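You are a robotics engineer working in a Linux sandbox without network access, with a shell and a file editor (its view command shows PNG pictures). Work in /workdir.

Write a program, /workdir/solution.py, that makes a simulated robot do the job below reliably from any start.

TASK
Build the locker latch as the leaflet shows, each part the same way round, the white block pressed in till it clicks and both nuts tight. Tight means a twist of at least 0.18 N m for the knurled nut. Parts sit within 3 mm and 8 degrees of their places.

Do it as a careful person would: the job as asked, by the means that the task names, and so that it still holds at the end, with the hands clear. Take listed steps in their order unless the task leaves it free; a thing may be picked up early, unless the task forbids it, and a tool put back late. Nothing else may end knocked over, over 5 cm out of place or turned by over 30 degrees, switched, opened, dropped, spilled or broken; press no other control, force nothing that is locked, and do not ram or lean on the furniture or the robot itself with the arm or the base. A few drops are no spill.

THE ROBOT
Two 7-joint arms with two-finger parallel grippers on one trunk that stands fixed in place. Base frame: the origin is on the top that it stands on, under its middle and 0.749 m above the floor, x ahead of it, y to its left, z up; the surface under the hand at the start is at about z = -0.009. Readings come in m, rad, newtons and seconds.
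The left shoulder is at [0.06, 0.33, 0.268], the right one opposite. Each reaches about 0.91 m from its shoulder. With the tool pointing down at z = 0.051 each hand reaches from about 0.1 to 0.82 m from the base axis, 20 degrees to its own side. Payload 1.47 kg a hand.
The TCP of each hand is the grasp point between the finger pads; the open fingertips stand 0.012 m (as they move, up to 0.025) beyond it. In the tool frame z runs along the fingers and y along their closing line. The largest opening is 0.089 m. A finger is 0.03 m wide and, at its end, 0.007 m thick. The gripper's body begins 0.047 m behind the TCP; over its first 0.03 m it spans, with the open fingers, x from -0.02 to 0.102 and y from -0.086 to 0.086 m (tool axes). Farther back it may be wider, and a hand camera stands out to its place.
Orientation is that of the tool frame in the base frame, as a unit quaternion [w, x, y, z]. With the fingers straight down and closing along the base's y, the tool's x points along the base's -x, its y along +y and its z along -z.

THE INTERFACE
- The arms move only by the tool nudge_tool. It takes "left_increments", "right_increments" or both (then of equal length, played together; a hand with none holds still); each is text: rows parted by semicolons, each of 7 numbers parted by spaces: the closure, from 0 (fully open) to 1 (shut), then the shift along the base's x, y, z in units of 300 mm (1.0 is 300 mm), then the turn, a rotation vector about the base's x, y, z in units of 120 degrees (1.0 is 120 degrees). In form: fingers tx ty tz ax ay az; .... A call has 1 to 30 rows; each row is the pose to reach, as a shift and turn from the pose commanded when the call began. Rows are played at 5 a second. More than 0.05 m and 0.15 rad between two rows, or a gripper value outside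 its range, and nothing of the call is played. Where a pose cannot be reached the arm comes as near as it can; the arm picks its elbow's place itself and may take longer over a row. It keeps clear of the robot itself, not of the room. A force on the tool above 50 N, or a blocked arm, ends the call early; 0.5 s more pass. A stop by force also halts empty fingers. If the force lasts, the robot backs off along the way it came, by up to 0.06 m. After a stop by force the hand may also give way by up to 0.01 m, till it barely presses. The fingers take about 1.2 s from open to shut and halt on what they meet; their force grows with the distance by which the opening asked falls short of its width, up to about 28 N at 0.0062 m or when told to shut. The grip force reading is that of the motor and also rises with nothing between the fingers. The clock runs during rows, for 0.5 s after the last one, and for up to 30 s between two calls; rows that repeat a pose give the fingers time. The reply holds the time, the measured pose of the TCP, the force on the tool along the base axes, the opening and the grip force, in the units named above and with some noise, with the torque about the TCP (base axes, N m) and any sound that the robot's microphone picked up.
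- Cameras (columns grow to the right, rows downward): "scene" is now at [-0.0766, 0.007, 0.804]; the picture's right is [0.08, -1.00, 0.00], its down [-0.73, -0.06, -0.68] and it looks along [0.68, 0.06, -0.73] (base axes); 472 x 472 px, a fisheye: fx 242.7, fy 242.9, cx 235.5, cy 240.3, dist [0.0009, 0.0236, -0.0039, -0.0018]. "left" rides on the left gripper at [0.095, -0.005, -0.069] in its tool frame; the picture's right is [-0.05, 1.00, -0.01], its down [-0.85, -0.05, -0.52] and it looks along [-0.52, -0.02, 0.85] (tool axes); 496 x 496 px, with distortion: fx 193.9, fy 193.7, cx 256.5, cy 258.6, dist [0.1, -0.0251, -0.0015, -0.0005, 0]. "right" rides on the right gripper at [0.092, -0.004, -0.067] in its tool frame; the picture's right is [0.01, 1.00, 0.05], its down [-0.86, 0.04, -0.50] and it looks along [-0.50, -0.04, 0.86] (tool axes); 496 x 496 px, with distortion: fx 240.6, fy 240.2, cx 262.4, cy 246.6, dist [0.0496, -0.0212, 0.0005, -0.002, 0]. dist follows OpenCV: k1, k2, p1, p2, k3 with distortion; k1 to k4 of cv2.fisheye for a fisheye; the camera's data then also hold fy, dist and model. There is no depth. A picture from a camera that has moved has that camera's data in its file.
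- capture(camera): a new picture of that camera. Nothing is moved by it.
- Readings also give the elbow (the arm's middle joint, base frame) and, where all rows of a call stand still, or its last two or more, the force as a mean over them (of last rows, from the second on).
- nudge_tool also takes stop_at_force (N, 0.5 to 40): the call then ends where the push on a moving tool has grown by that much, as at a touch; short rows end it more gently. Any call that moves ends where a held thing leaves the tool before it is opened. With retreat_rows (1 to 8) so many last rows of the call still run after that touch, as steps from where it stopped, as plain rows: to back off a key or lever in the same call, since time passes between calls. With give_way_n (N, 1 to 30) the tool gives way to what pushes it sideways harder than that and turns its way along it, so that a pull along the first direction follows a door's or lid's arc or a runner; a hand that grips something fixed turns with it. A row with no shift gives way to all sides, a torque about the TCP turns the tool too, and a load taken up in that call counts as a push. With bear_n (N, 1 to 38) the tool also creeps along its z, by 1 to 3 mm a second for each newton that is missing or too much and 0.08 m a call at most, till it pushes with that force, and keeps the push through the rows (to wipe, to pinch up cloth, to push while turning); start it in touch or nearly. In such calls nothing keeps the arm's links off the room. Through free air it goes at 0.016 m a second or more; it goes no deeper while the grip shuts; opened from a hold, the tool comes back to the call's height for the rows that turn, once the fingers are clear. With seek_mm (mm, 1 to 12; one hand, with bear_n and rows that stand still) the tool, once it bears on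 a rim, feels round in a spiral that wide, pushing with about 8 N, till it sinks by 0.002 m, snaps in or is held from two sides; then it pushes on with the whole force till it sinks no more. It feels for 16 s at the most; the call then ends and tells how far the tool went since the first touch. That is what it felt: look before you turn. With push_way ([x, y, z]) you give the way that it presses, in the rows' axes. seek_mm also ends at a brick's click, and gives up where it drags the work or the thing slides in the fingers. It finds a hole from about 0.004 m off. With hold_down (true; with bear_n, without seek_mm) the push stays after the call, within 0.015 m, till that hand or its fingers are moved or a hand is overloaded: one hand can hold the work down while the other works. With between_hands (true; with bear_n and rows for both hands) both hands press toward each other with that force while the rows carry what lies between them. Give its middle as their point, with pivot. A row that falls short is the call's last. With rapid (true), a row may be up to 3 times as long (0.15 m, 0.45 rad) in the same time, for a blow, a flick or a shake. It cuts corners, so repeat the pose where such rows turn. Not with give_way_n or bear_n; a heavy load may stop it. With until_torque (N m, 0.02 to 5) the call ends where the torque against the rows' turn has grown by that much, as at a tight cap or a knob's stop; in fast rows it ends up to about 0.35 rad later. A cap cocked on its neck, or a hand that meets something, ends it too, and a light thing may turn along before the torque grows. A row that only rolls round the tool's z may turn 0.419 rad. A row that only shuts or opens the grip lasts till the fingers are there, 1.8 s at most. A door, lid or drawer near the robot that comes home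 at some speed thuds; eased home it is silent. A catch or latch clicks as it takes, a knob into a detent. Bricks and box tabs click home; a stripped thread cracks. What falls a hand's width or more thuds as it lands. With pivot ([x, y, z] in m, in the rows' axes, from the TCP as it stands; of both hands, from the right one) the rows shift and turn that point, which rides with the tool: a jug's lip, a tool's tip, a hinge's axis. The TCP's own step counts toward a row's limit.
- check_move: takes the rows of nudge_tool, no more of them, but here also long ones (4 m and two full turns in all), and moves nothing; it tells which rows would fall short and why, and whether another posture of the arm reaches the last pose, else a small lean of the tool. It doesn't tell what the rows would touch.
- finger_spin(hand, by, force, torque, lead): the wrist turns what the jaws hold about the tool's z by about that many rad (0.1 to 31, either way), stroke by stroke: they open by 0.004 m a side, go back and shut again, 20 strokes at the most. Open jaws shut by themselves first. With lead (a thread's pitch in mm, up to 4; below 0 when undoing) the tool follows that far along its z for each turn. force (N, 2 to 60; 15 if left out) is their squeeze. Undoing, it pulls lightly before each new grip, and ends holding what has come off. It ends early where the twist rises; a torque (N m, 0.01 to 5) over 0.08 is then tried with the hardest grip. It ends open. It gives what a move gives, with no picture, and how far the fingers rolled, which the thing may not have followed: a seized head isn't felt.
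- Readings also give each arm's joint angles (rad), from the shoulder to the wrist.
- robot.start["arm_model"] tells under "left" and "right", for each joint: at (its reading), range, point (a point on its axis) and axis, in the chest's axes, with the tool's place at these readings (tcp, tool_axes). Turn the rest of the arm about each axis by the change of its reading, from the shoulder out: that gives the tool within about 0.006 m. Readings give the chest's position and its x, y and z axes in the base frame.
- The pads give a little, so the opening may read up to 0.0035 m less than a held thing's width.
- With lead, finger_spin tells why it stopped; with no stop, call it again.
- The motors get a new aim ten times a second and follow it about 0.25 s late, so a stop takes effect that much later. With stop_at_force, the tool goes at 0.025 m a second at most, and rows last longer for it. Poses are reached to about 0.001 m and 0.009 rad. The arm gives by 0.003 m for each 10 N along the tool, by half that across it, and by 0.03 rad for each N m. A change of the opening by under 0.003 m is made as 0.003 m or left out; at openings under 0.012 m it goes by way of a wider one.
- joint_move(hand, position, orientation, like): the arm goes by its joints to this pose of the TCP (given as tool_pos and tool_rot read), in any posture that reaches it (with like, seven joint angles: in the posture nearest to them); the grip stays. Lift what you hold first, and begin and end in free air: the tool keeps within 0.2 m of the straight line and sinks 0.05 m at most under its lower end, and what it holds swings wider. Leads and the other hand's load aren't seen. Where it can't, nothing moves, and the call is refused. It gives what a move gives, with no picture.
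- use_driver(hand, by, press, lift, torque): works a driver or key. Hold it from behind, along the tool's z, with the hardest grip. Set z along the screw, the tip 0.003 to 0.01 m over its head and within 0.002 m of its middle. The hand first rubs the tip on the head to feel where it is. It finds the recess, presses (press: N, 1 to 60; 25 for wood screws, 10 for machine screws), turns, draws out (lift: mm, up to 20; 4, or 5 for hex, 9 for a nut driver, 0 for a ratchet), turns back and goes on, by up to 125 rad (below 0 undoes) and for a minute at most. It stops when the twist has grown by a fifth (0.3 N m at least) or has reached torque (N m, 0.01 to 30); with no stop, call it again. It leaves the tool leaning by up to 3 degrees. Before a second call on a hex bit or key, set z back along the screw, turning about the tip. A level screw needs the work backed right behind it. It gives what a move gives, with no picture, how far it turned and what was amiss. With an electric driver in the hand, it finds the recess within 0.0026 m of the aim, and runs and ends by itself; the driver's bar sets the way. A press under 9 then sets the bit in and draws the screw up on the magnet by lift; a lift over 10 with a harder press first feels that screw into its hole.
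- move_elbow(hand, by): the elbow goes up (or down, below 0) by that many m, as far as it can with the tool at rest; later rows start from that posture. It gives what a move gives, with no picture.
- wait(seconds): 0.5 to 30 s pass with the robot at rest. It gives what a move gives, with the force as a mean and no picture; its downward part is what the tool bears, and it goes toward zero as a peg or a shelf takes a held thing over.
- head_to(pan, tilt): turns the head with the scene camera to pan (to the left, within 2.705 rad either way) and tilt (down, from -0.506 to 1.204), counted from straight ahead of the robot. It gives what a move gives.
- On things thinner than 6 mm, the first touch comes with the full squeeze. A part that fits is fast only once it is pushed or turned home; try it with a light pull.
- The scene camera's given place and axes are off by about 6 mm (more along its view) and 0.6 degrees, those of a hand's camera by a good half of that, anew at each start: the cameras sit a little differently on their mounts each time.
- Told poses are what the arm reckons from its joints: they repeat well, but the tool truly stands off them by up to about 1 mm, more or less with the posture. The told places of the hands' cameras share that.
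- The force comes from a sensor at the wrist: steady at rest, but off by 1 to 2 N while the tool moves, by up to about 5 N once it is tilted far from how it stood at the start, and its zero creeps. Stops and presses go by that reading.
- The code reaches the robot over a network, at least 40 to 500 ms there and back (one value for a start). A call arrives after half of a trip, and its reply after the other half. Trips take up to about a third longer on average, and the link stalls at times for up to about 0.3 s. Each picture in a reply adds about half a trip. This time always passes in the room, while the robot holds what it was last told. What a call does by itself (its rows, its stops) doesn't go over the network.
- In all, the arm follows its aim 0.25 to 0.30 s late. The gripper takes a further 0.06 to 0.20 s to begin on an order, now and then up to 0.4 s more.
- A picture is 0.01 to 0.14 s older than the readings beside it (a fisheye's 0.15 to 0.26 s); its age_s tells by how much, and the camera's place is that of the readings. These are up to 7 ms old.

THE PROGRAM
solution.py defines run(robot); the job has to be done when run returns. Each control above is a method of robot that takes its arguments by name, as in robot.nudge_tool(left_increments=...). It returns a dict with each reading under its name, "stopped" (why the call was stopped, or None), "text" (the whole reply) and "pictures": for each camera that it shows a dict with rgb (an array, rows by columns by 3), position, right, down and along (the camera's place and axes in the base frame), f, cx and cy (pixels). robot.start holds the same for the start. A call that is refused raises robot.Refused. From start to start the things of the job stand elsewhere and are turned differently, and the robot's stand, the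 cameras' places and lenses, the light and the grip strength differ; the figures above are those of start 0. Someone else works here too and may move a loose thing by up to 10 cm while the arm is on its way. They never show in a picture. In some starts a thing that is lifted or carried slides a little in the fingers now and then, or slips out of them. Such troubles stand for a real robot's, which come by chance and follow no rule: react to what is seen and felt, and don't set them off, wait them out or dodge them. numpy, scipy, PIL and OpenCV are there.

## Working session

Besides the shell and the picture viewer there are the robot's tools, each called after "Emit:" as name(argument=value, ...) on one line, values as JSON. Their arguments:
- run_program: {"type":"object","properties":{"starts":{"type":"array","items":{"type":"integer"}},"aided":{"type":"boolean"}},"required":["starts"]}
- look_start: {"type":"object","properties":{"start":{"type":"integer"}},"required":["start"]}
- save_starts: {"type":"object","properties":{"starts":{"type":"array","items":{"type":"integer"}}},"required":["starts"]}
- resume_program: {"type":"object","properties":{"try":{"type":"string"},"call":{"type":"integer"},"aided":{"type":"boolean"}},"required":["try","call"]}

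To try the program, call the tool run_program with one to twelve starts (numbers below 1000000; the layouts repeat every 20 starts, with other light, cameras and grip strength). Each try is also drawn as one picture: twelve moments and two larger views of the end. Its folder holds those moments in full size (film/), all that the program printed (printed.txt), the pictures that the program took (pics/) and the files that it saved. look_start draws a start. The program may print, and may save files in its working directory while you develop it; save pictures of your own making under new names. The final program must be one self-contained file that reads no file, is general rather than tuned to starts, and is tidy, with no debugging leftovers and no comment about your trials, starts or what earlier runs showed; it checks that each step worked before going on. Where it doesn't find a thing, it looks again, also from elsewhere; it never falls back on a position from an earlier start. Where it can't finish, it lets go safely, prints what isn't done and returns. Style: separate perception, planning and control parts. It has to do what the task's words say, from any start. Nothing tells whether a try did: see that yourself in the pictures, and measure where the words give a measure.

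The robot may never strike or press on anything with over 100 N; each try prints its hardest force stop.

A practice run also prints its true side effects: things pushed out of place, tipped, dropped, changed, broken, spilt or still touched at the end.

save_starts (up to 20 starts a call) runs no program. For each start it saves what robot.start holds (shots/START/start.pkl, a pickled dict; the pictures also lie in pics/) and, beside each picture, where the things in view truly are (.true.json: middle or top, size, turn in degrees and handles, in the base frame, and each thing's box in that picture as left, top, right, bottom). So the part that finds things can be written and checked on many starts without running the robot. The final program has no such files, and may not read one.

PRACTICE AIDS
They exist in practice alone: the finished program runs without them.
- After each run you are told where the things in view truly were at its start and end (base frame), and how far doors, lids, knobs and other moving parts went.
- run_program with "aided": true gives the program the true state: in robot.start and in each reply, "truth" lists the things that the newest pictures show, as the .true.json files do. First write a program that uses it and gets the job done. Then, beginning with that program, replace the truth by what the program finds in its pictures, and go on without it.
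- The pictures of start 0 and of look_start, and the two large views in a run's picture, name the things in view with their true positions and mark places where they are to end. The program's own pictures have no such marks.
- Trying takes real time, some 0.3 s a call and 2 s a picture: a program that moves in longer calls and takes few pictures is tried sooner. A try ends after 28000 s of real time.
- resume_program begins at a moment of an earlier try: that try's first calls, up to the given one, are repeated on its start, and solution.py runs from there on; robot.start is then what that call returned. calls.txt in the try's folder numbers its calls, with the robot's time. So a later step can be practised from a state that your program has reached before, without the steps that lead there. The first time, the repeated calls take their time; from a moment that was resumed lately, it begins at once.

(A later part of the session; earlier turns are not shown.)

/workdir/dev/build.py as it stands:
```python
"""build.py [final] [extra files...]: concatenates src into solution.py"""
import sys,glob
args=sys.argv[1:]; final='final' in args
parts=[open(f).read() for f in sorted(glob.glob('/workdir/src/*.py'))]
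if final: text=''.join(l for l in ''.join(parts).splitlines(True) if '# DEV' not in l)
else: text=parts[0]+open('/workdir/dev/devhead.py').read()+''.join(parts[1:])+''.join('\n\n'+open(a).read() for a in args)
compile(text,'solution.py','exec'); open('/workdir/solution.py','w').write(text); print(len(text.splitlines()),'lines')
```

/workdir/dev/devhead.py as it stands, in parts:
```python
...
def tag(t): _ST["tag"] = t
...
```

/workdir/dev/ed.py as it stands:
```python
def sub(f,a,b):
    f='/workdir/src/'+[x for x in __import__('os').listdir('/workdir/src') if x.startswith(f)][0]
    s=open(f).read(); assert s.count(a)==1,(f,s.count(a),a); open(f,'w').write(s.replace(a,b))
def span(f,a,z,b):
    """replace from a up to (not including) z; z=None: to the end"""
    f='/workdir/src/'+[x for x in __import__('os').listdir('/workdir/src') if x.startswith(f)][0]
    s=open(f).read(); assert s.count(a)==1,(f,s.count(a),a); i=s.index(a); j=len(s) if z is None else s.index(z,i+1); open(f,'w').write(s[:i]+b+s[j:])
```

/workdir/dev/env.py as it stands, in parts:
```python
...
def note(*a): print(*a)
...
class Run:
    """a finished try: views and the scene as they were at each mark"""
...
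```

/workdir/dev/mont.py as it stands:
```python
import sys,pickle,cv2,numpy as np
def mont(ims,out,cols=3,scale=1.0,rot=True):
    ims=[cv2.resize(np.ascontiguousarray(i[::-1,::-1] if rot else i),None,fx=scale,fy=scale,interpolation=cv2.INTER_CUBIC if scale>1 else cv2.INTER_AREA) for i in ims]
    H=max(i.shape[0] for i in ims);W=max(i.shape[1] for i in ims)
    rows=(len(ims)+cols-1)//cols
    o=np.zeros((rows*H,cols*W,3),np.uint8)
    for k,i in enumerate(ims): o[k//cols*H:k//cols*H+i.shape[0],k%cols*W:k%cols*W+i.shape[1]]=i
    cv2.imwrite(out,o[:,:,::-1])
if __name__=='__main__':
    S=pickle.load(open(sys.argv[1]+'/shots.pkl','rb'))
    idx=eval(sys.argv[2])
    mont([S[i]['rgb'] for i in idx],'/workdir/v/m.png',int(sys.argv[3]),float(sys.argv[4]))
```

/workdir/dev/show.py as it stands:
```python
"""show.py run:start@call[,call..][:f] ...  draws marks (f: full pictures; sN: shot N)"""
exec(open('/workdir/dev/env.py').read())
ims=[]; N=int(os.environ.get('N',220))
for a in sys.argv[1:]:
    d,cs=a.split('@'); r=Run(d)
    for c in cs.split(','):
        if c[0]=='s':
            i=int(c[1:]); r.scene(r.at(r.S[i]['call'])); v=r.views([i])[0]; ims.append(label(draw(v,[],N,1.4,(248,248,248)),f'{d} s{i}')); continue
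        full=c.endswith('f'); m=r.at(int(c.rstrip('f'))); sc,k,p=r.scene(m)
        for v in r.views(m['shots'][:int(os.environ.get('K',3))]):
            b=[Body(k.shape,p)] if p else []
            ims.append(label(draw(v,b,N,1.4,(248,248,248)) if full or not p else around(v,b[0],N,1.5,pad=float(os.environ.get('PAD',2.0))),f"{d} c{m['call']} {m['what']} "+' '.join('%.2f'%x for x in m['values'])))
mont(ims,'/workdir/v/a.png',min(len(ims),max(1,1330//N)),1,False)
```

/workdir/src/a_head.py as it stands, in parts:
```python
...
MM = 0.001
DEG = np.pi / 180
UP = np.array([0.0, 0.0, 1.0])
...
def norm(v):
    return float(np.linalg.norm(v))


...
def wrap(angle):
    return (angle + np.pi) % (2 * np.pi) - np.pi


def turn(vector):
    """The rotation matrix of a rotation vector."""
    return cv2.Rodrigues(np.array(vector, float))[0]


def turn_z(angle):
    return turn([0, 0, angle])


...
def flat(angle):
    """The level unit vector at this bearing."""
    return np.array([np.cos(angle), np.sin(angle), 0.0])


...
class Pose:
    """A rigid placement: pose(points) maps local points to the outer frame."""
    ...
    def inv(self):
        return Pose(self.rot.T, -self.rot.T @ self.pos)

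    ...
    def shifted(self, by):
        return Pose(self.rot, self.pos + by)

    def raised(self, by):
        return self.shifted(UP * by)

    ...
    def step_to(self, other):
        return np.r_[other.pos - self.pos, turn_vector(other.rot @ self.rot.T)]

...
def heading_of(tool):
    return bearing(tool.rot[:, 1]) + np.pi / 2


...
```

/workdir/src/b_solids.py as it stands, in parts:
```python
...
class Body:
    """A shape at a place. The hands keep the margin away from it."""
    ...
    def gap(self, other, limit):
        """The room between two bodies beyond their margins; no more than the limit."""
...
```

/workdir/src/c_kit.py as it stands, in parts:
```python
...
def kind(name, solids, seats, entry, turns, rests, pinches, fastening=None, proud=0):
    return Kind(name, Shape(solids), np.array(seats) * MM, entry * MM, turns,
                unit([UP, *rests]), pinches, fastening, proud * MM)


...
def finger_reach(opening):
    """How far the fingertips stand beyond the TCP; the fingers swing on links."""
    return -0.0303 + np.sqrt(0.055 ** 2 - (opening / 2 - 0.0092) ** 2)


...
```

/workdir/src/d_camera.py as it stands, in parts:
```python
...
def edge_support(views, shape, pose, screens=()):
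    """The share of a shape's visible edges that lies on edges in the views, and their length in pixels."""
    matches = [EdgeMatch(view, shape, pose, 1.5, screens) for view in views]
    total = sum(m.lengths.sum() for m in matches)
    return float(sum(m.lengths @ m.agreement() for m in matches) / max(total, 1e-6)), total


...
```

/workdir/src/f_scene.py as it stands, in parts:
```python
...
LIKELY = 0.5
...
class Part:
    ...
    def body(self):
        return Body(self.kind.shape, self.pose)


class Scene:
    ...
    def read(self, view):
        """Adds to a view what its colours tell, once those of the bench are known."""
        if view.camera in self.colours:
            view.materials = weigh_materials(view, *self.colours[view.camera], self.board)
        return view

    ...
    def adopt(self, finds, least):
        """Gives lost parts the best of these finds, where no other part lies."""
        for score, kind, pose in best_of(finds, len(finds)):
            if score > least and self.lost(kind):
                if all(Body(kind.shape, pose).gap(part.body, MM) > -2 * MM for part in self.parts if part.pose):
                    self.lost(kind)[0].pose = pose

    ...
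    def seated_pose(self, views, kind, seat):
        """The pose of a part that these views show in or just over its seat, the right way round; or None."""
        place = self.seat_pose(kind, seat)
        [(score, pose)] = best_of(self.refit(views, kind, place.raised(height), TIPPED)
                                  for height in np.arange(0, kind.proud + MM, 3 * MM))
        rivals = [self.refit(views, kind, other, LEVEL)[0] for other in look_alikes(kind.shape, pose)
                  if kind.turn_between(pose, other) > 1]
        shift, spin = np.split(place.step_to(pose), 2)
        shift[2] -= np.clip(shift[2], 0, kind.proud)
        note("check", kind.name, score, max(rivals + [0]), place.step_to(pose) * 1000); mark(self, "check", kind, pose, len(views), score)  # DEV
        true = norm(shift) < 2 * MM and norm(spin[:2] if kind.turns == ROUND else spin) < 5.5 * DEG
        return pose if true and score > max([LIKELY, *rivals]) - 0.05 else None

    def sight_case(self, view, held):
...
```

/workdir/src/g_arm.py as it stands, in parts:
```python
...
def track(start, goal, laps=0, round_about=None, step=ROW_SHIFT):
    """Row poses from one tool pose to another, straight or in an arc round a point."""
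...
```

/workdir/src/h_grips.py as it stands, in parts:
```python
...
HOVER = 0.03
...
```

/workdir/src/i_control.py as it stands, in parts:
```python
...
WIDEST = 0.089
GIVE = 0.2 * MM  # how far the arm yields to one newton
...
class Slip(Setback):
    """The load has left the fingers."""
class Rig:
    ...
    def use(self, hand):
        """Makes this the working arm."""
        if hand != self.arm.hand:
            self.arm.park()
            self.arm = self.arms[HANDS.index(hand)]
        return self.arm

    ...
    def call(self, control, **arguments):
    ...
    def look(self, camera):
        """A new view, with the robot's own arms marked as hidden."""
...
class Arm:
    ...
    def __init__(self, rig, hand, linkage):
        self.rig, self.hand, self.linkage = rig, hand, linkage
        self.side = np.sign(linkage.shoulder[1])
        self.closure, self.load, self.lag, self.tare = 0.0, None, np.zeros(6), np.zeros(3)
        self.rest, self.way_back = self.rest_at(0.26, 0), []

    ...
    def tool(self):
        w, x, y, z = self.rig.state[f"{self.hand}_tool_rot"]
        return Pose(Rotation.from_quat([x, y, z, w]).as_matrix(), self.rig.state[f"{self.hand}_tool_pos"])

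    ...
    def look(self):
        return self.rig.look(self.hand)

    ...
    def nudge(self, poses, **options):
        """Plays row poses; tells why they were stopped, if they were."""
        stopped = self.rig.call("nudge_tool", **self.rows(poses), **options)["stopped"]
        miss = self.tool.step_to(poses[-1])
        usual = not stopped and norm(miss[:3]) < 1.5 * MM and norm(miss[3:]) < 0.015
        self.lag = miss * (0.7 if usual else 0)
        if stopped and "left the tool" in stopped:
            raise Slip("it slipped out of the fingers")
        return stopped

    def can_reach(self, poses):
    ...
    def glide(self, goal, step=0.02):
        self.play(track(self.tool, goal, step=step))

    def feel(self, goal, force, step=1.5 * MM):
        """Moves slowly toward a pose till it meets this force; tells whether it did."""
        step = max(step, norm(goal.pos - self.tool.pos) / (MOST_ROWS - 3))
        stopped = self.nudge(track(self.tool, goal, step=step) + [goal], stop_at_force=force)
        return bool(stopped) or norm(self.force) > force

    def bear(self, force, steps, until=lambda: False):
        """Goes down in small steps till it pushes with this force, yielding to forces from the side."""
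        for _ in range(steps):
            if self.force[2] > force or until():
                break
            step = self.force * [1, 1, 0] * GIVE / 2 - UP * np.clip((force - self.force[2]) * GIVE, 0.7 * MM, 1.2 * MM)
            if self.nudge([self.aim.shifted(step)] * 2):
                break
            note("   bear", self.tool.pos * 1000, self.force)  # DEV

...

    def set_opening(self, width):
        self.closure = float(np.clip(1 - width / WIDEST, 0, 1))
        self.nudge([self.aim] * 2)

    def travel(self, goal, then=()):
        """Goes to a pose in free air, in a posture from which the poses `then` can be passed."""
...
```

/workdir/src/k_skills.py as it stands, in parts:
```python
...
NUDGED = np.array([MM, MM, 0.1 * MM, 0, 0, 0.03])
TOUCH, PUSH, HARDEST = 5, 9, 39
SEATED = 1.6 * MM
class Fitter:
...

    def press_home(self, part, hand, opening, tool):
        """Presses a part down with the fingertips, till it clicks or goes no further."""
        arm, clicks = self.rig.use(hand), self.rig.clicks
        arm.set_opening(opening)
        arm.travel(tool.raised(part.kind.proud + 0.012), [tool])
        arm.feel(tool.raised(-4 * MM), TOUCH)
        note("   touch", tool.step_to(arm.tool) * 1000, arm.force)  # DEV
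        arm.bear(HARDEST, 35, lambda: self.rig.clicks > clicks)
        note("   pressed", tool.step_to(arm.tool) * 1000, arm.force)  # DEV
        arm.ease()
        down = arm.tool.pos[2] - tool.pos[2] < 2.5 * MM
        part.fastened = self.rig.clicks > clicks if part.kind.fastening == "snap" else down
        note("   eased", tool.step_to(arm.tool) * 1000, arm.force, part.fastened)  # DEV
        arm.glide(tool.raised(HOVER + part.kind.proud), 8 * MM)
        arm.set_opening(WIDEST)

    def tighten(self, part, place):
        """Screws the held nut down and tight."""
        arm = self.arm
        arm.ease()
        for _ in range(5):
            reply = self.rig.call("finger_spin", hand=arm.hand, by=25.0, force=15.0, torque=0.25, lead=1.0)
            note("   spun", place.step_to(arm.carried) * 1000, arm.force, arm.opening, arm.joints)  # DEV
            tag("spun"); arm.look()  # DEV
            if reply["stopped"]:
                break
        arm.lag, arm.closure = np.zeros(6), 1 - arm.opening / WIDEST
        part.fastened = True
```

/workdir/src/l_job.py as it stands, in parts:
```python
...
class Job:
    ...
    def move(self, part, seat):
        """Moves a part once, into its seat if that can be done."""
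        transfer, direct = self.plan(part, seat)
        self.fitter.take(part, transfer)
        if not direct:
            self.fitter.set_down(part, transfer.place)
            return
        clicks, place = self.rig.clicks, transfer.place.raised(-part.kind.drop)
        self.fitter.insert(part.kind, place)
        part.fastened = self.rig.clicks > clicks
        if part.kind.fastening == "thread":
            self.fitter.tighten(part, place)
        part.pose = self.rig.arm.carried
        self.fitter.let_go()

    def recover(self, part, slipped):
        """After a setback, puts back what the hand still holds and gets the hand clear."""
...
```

View /workdir/runs/019_start2/film.png

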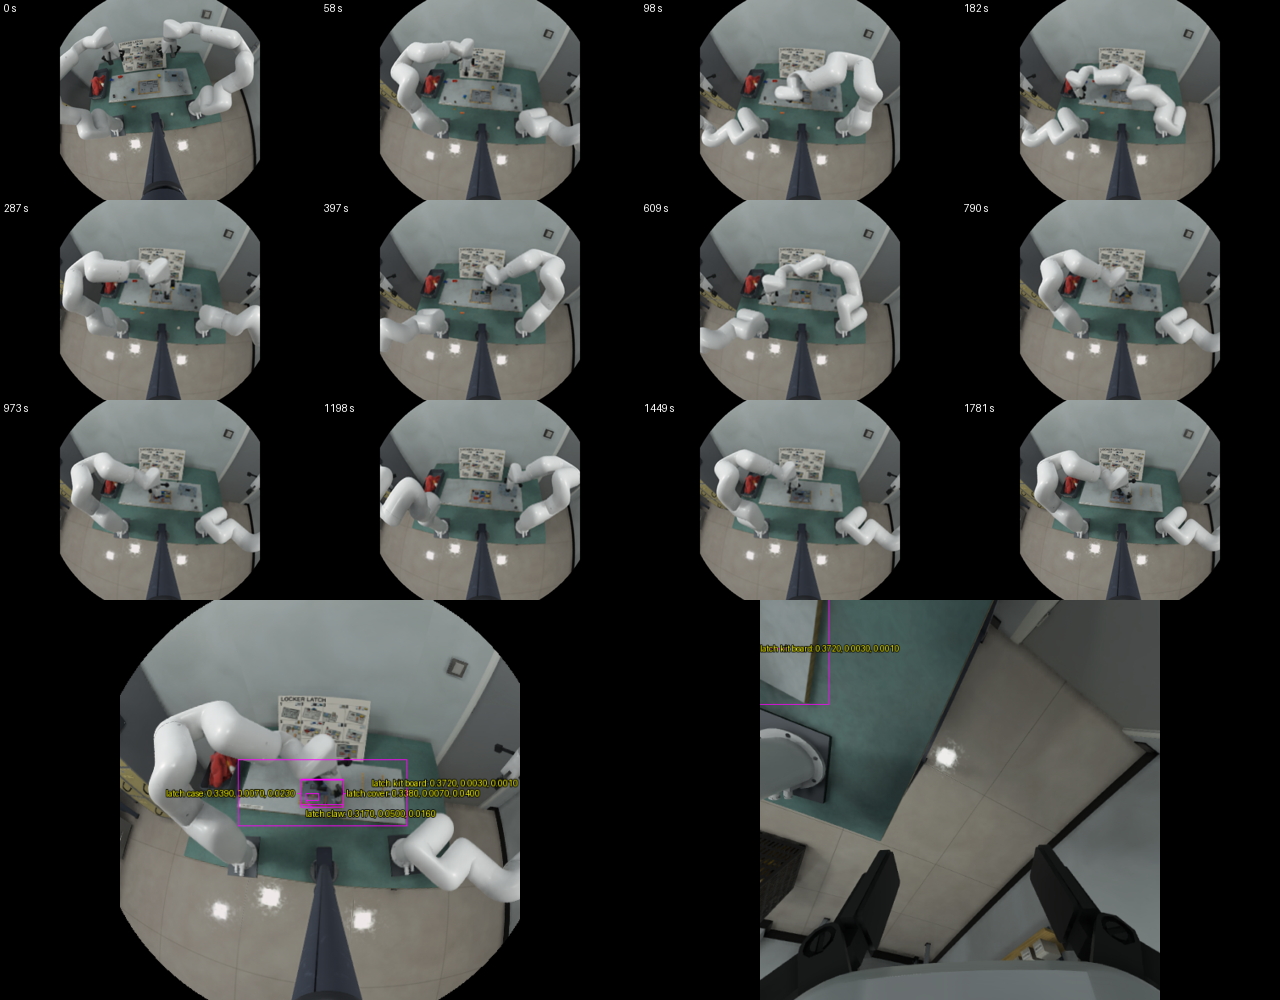

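```bash
cd /workdir && N=220 PAD=2.2 python3 dev/show.py 19:2@917,955,816,644,602,564; python3 - <<'E'
exec(open('/workdir/dev/env.py').read())
r=Run('19:2'); print([t for t in r.S[-1]['st']['truth'] if 'nut' in t['name'] or 'case' in t['name'] or 'term' in t['name']]); print([k for k in r.S[-1]['st']])
E
cat src/e2_colour.py
```

```text
[{'name': 'terminal block', 'centre': [0.369, -0.06, 0.016], 'size': [0.021, 0.012, 0.018], 'yaw': 83.0, 'tilt': 0, 'foot_top_z': [0.007, 0.025]}, {'name': 'knurled nut', 'centre': [0.391, 0.074, 0.04], 'size': [0.025, 0.025, 0.014], 'yaw': 94.0, 'tilt': 0, 'foot_top_z': [0.033, 0.047]}, {'name': 'knurled nut', 'centre': [0.286, -0.06, 0.04], 'size': [0.025, 0.025, 0.014], 'yaw': 21.0, 'tilt': 0, 'foot_top_z': [0.033, 0.047]}, {'name': 'latch case', 'centre': [0.339, 0.007, 0.023], 'size': [0.172, 0.115, 0.039], 'yaw': -97.0, 'tilt': 0, 'foot_top_z': [0.003, 0.043]}]
['stopped', 't', 'left_tool_pos', 'left_tool_rot', 'left_force', 'left_wrist_torque', 'left_opening', 'left_grasp_force', 'left_joint angles', 'left_elbow', 'right_tool_pos', 'right_tool_rot', 'right_force', 'right_wrist_torque', 'right_opening', 'right_grasp_force', 'right_joint angles', 'right_elbow', 'chest position', 'chest axes', 'head pan, tilt', 'taken', 'truth', 'arm_model', 'every row is in reach', "right joints allow a turn about the tool's z of", "left joints allow a turn about the tool's z of", 'left_mean force', 'right_mean force', 'stopped in row 6 (left hand)', 'stopped in row 12 (left hand)', 'stopped in row 17 (left hand)', 'stopped in row 2 (left hand)', 'stopped in row 19 (left hand)', 'stopped in row 3 (left hand)', 'stopped in row 13 (left hand)', 'stopped in row 6 (right hand)', 'stopped in row 4 (right hand)', 'fingers rolled', 'strokes']


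# =============================================================================
# Perception: recognising parts by their colours and edges
# =============================================================================

# Ranges of log brightness, saturation and hue (degrees), all against the board's grey.
# A material without a hue may take on the colour of the table.
MATERIALS = {
    "red": ((-3, 3), (0.28, 9), (8, 44)),
    "orange": ((-3, 3), (0.3, 9), (41, 72)),
    "brass": ((-3, 3), (0.3, 9), (60, 105)),
    "yellow": ((-3, 3), (0.4, 9), (66, 100)),
    "green": ((-3, -0.2), (0.22, 9), (150, 220)),
    "blue": ((-3, 3), (0.26, 9), (212, 270)),
    "glass": ((-0.8, 0.3), (0.045, 0.25), (180, 265)),
    "white": ((-0.6, 3), (0.035, 0.2), (25, 125)),
    "steel": ((-1.3, 3), (-1, 0.09), None),
    "chrome": ((-2, 3), (-1, 0.2), None),
    "black": ((-9, -0.5), (-1, 0.15), None),
    "hole": ((-9, -0.1), (-1, 9), None),
    "slot": ((-9, 0.2), (-1, 0.3), None),
}
LAYERS = [*MATERIALS, "any", "plain"]


def within(values, low, high, softness):
    return np.clip(0.5 + np.minimum(values - low, high - values) / softness, 0, 1)


def blurred(image, width):
    return cv2.GaussianBlur(image, (0, 0), width)


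def dark_dots(image, size):
    """How much darker each pixel is than what lies round it on all sides."""
    lines = np.ones((1, size)), np.ones((size, 1)), np.eye(size), np.eye(size)[::-1]
    return np.min([cv2.morphologyEx(image, cv2.MORPH_BLACKHAT, np.uint8(line)) for line in lines], axis=0)


def weigh_materials(view, grey, table_colour, board):
    """For each layer and pixel, from -100 to 100, how the pixel speaks for that material."""
    table, tint = np.float32(table_colour - grey), view.colours - np.float32(grey)
    tint[view.rgb.min(axis=2) > 215, 1:] = 0.02, 0.05  # glare has no colour of its own
    bare = view.outside(board.hulls())[..., None] * table
    pixels_per_mm = MM * view.focal[0] / max(view.pose.pos[2] - board.pose.pos[2], 0.08)
    light = cv2.resize((tint - bare)[..., 0] * view.clear, None, fx=0.25, fy=0.25)
    light = cv2.medianBlur(np.uint8(np.clip(light, -0.3, 0.3) * 400 + 128), int(10 * pixels_per_mm) * 2 + 3)
    tint[..., 0] -= cv2.resize(np.float32(light) - 128, tint.shape[1::-1]) / 400
    brightness, chroma, contrast = tint[..., 0], tint[..., 1:], tint - bare

    hue_change = np.linalg.norm(blurred(contrast[..., 1:], 0.8), axis=2) / (0.06 + 0.2 * np.abs(bare[..., 1]))
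    odd = within(np.hypot(np.maximum(contrast[..., 0] / 0.15, -contrast[..., 0] / 0.4), hue_change), 1, 1e3, 0.8)
    unshaded = within(np.hypot(np.maximum(contrast[..., 0], 0) / 0.12, hue_change), 1, 1e3, 1.2)
    peak, dip = (cv2.morphologyEx(brightness, way, np.ones((int(3 * pixels_per_mm) * 2 + 3,) * 2))
                 for way in (cv2.MORPH_TOPHAT, cv2.MORPH_BLACKHAT))
    glint = cv2.dilate(within(blurred(peak, 0.8), 0.22, 9, 0.25), np.ones((int(pixels_per_mm) * 2 + 1,) * 2))
    dot = within(dark_dots(brightness, int(5 * pixels_per_mm) * 2 + 5), 0.2, 9, 0.2)
    signs = {"steel": 0.15 * odd + 0.55 * unshaded, "chrome": 1.6 * glint - 0.6, "hole": 1.8 * dot - 0.8,
             "slot": 1.6 * within(dip, 0.15, 9, 0.15) - 0.6}

    saturation, hue = cv2.cartToPolar(chroma[..., 0], chroma[..., 1], angleInDegrees=True)
    mirrored = np.clip(chroma @ table[1:] / (table[1:] @ table[1:] + 1e-4), 0, 1.3)
    own_saturation = np.linalg.norm(chroma - mirrored[..., None] * table[1:], axis=2)
    layers = []
    for name, (shades, strengths, hues) in MATERIALS.items():
        amount = saturation if hues else own_saturation
        fit = within(brightness, *shades, 0.3) * within(amount, *strengths, 0.02 + 0.3 * amount)
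        fit *= within(hue, *hues, 10) if hues else 1
        layers.append(fit * signs.get(name, odd) - (1 - fit))
    return np.int8(np.array([*layers, 2 * odd - 1, 0 * odd]) * (100 * view.clear))


def sweep_colours(view, shape, pose, shifts, screens=()):
    """For each shift of a shape, how well the colours match, up to 1.

    Its materials should show inside its outline, and its main one not round it.
    Each further material counts as a mark, however small it is.
    """
    eye, middle = view.pose.pos, pose(shape.middle)
    cells = grid(1.3, 1.3, 1 / 10) * shape.radius
    points = Pose(turn_onto(UP, unit(eye - middle)), middle)(cells).reshape(-1, 3)
    distance, solid = shape.cast(pose.local(eye), (points - eye) @ pose.rot)
    pixels, inside = view.project(points), np.isfinite(distance)
    beyond = ndimage.distance_transform_edt(~inside.reshape(cells.shape[:2])).ravel()
    ring, inside = (beyond > 1.5) & (beyond < 3.5) & view.sees(pixels), inside & view.sees(pixels)
    for screen in screens:
        inside[inside] = ~screen.hides(eye, eye + (points - eye)[inside] * distance[inside, None])
    layers = np.array([LAYERS.index(material) for material in shape.materials])
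    layer = layers[solid[inside]]
    count = np.bincount(layer, minlength=1)[layer]
    weights = np.where(layer == layers[0], 0.85 / (count + 6), 0.25 / (count + 2))
    moved = pixels + (view.project(middle + shifts) - view.project(middle))[:, None]
    columns, rows = np.clip(moved + 0.5, 0, min(view.clear.shape) - 1).astype(int).transpose(2, 0, 1)
    match = view.materials[layer, rows[:, inside], columns[:, inside]] @ weights
    spill = np.maximum(view.materials[layers[0], rows[:, ring], columns[:, ring]], 0).sum(axis=1)
    return (match - 1.3 * spill / (ring.sum() + 1)) / 100


def likeness(views, shape, pose, shifts):
    """The best score of a shape over these shifts, and its pose there."""
    scores = np.mean([sweep_colours(view, shape, pose, shifts) + sweep_edges(view, shape, pose, shifts, 2 * MM)
                      for view in views], axis=0)
    return scores.max(), pose.shifted(shifts[scores.argmax()])


def best_of(trials, count=1):
    return sorted(trials, key=lambda trial: -trial[0])[:count]


def climb(views, shape, pose):
    """Tips and shifts a shape step by step for as long as it looks more alike."""
    shifts = np.array(list(itertools.product(np.arange(-2, 3) * 1.5 * MM, repeat=3)))
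    score, pose = likeness(views, shape, pose, shifts)
    for angle in np.array([6, 6, 6, 4, 4, 2]) * MM / shape.radius:
        pivot = Pose(pos=pose(shape.middle))
        tipped = [pivot @ Pose(turn(axis * angle)) @ pivot.inv() @ pose for axis in (X, -X, Y, -Y, Z, -Z)]
        [(score, pose)] = best_of([(score, pose), *(likeness(views, shape, p, shifts) for p in tipped)])
    return pose


def settle(views, shape, pose, spread, screens=()):
    """Fits a shape to the edges; gives its score, up to about 2, and its pose.

    A pose gains by each edge that it explains and loses by each that it lacks.
    """
    pose = fit_pose(views, shape, pose, spread, screens=screens)
    share, length = edge_support(views, shape, pose, screens)
    usual = sum(10 * shape.radius / view.pixel_size(pose(shape.middle)) for view in views)
    colours = np.mean([sweep_colours(view, shape, pose, np.zeros((1, 3)), screens) for view in views])
    return colours + 0.3 + (share - 0.3) * length / usual, pose


def look_alikes(shape, pose):
    """The poses that leave the bulk of a shape where it is, but turned over or end for end."""
    bulk = np.vstack([solid.corners for solid in shape.solids if len(solid.corners) < 20] or [shape.corners])
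    size, pivot = np.ptp(bulk, axis=0), Pose(pos=(bulk.min(axis=0) + bulk.max(axis=0)) / 2)
    return [pose @ pivot @ Pose(rot) @ pivot.inv() for rot in Rotation.create_group("O").as_matrix()
            if np.abs(np.abs(rot) @ size - size).max() < 3.5 * MM and np.trace(rot) < 2.9]


LEVEL = np.array([2 * MM, 2 * MM, 0.7 * MM, 0.003, 0.003, 0.1])
TIPPED = np.array([2 * MM, 2 * MM, 2 * MM, 0.1, 0.1, 0.1])


def rough_poses(views, kind, place, levels):
    """The best few ways for a part to lie on one of the levels near a place, with their scores."""
    radius = kind.shape.radius
    across = grid(*[8 * MM + 0.12 * radius] * 2, 2 * MM + 0.02 * radius).reshape(-1, 3)
    shifts = np.vstack([across + UP * level for level in levels])
    trials = []
    for up in kind.rests:
        span = 2 * np.pi / (kind.turns if abs(up[2]) > 0.999 else 1)
        for yaw in np.arange(0, span, min(20 * DEG, 8 * MM / radius)):
            trials.append(likeness(views, kind.shape, kind.resting(up, yaw, place * [1, 1, 0]), shifts))
    return best_of(trials, 4)


def recognise(views, kind, place, levels, neighbours):
    """Finds a part near a place, on whatever face it lies or leans.

    Gives its score, its pose, and by how much this beats any other way round.
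    """
    shape = kind.shape

    def judged(start, spread):
        score, pose = settle(views, shape, start, spread, [b for b in neighbours if b.shape is not TABLE])
        gap = min(Body(shape, pose).gap(body, 6 * MM) for body in neighbours)
        return score - 0.05 * max(abs(gap) / MM - 1.5, 0), kind.unrolled(pose)

    trials = rough_poses(views[:2], kind, place, levels)
    if trials[0][0] < 0.45:
        return *trials[0], 0
    finds, spread = [judged(start, LEVEL) for _, start in trials], LEVEL
    [(score, pose)] = best_of(finds)
    if len(levels) > 1 or score < 1:
        leaning = [judged(climb(views[:3], shape, start), TIPPED) for _, start in trials[:3]]
        if best_of(leaning)[0][0] > score + 0.08:
            finds, pose, spread = leaning, best_of(leaning)[0][1], TIPPED
    finds += [judged(other, spread) for other in look_alikes(shape, pose) if kind.turn_between(pose, other) > 1]
    [(score, pose)] = best_of(finds)
    rival = max([0, *(value for value, other in finds if kind.turn_between(pose, other) > 1)])
    return score, pose, score - rival
```

View /workdir/v/a.png

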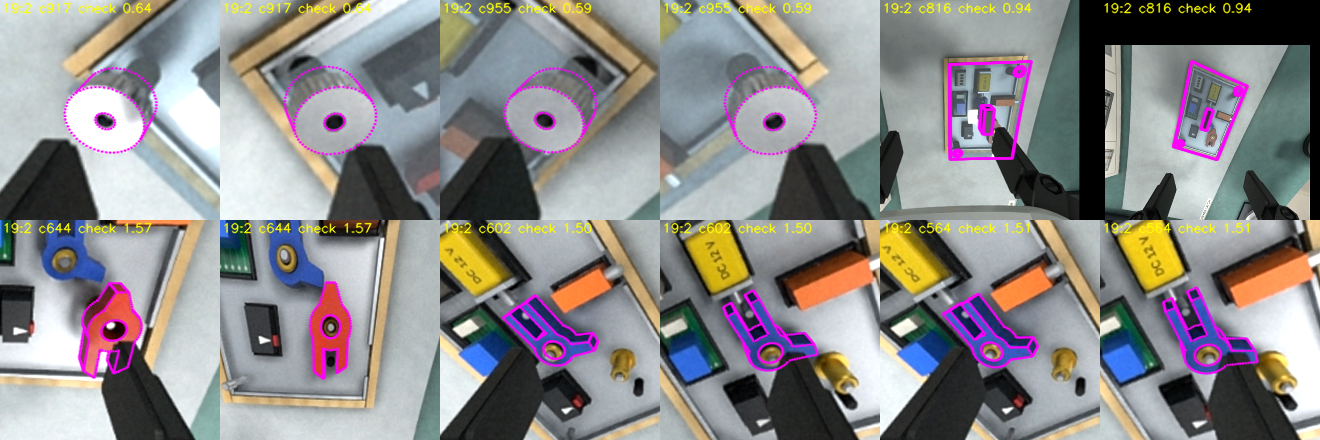

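```bash
cd /workdir && python3 - <<'E'
exec(open('/workdir/dev/ed.py').read())
sub('f_','''                if all(Body(kind.shape, pose).gap(part.body, MM) > -2 * MM for part in self.parts if part.pose):
''','''                body, others = Body(kind.shape, pose), [part.body for part in self.parts if part.pose]
                if all(body.gap(other, MM) > -2 * MM and norm(body.middle - other.middle) > 8 * MM for other in others):
''')
sub('f_','''        return pose if true and score > max([LIKELY, *rivals]) - 0.05 else None
''','''        shown = score > LIKELY or edge_support(views, kind.shape, pose)[0] > 0.65
        return pose if true and shown and score > max(rivals, default=0) - 0.05 else None
''')
sub('f_','''note("check", kind.name, score, max(rivals + [0]),''','''note("check", kind.name, score, max(rivals + [0]), edge_support(views, kind.shape, pose)[0],''')
sub('i_','''        if stopped and "left the tool" in stopped:
            raise Slip("it slipped out of the fingers")
        return stopped
''','''        if stopped:
            self.preload = np.zeros(3)
        if stopped and "left the tool" in stopped:
            if self.load:
                raise Slip("it slipped out of the fingers")
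            return self.nudge(track(self.tool, poses[-1], step=8 * MM) + poses[-1:], **options)
        return stopped
''')
span('i_','''    def bear(''','''    def set_opening(''','''    def lean(self, shift):
        """Shifts the commanded pose while the tool is in touch, and notes how much the arm has yielded."""
        before = self.tool.pos
        if not self.nudge([self.aim.shifted(shift)] * 2):
            self.preload = self.preload + shift - (self.tool.pos - before)

    def bear(self, force, steps, until=lambda: False):
        """Goes down in small steps till it pushes with this force, yielding to forces from the side."""
        for _ in range(steps):
            if self.force[2] > force or until():
                break
            deeper = np.clip((force - self.force[2]) * GIVE, 0.7 * MM, 1.2 * MM)
            self.lean(self.force * [1, 1, 0] * GIVE / 2 - UP * deeper)
            note("   bear", self.tool.pos * 1000, self.force)  # DEV

    def rock(self, point, angle):
        """Leans the tool once all round about a point."""
        aim, pivot = self.aim, Pose(pos=point)
        leans = [Pose(turn(flat(side) * angle)) for side in np.arange(9) * np.pi / 4]
        self.nudge([pivot @ lean @ pivot.inv() @ aim for lean in leans] + [aim] * 2)
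        note("   rock", self.tool.pos * 1000, self.force)  # DEV

    def ease(self):
        """Backs off till it barely presses."""
        if norm(self.preload) > MM:
            self.lean(-self.preload)
        for _ in range(3):
            if norm(self.force) > 3:
                self.lean(self.force * [0.3, 0.3, 1] * GIVE)
        self.preload = np.zeros(3)

''')
sub('i_','''        self.closure, self.load, self.lag, self.tare = 0.0, None, np.zeros(6), np.zeros(3)
''','''        self.closure, self.load = 0.0, None
        self.lag, self.tare, self.preload = np.zeros(6), np.zeros(3), np.zeros(3)
''')
span('k_','''    def press_home(''',None,'''    def press_home(self, part, hand, opening, tool):
        """Presses a part home with the fingertips; one that sticks is rocked and pressed again."""
        arm, clicks = self.rig.use(hand), self.rig.clicks

        def clicked():
            return self.rig.clicks > clicks

        def home():
            return clicked() if part.kind.fastening == "snap" else arm.tool.pos[2] - tool.pos[2] < SEATED

        arm.set_opening(opening)
        arm.travel(tool.raised(part.kind.proud + 0.012), [tool])
        arm.feel(tool.raised(-4 * MM), TOUCH)
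        note("   touch", tool.step_to(arm.tool) * 1000, arm.force)  # DEV
        for _ in range(6):
            level = arm.tool.pos[2]
            for force in (FIRM, FIRM, FIRM, HARDEST):
                arm.bear(force, 30, clicked)
                if force < HARDEST and not home():
                    arm.rock(arm.tool([0, 0, finger_reach(opening)]), 2 * DEG)
            note("   pressed", tool.step_to(arm.tool) * 1000, arm.force, arm.preload * 1000)  # DEV
            part.fastened, sunk = home(), level - arm.tool.pos[2]
            arm.ease()
            note("   eased", tool.step_to(arm.tool) * 1000, arm.force, part.fastened)  # DEV
            if clicked() or sunk < 0.5 * MM:
                break
        arm.glide(tool.raised(HOVER + part.kind.proud), 8 * MM)
        arm.set_opening(WIDEST)

    def tighten(self, part):
        """Screws the nut between the fingers down and tight."""
        arm = self.arm
        arm.ease()
        for _ in range(6):
            reply = self.rig.call("finger_spin", hand=arm.hand, by=25.0, force=15.0, torque=0.25, lead=1.0)
            if reply["stopped"]:
                break
        arm.lag, arm.closure = np.zeros(6), 1 - arm.opening / WIDEST
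        part.fastened = "torque asked for" in str(reply["stopped"])
        arm.set_opening(0); t0 = self.rig.state[arm.hand + "_wrist_torque"][2]; h0 = heading_of(arm.tool); tag("nut")  # DEV
        for k in range(16):  # DEV
            arm.nudge([arm.aim @ Pose(turn_z(0.015))] * 3); t = self.rig.state[arm.hand + "_wrist_torque"][2] - t0; arm.look() if k == 0 or t > 0.2 else 0  # DEV
            note("   proof", wrap(heading_of(arm.tool) - h0) / DEG, t, arm.force, [(u["yaw"], u["centre"][2]) for u in self.rig.state.get("truth") or [] if "nut" in u["name"]])  # DEV
            if t > 0.3: break  # DEV
        arm.set_opening(0.037)  # DEV
''')
sub('k_','''TOUCH, PUSH, HARDEST = 5, 9, 39''','''TOUCH, PUSH, FIRM, HARDEST = 5, 9, 26, 39''')
sub('l_','''self.fitter.tighten(part, place)''','''self.fitter.tighten(part)''')
sub('l_','''        if part.kind.fastening == "thread":
            self.fitter.tighten(part)
        part.pose = self.rig.arm.carried
''','''        part.pose = self.rig.arm.carried
        if part.kind.fastening == "thread":
            self.fitter.tighten(part)
''')
E
python3 dev/build.py
```

```text
2473 lines
```

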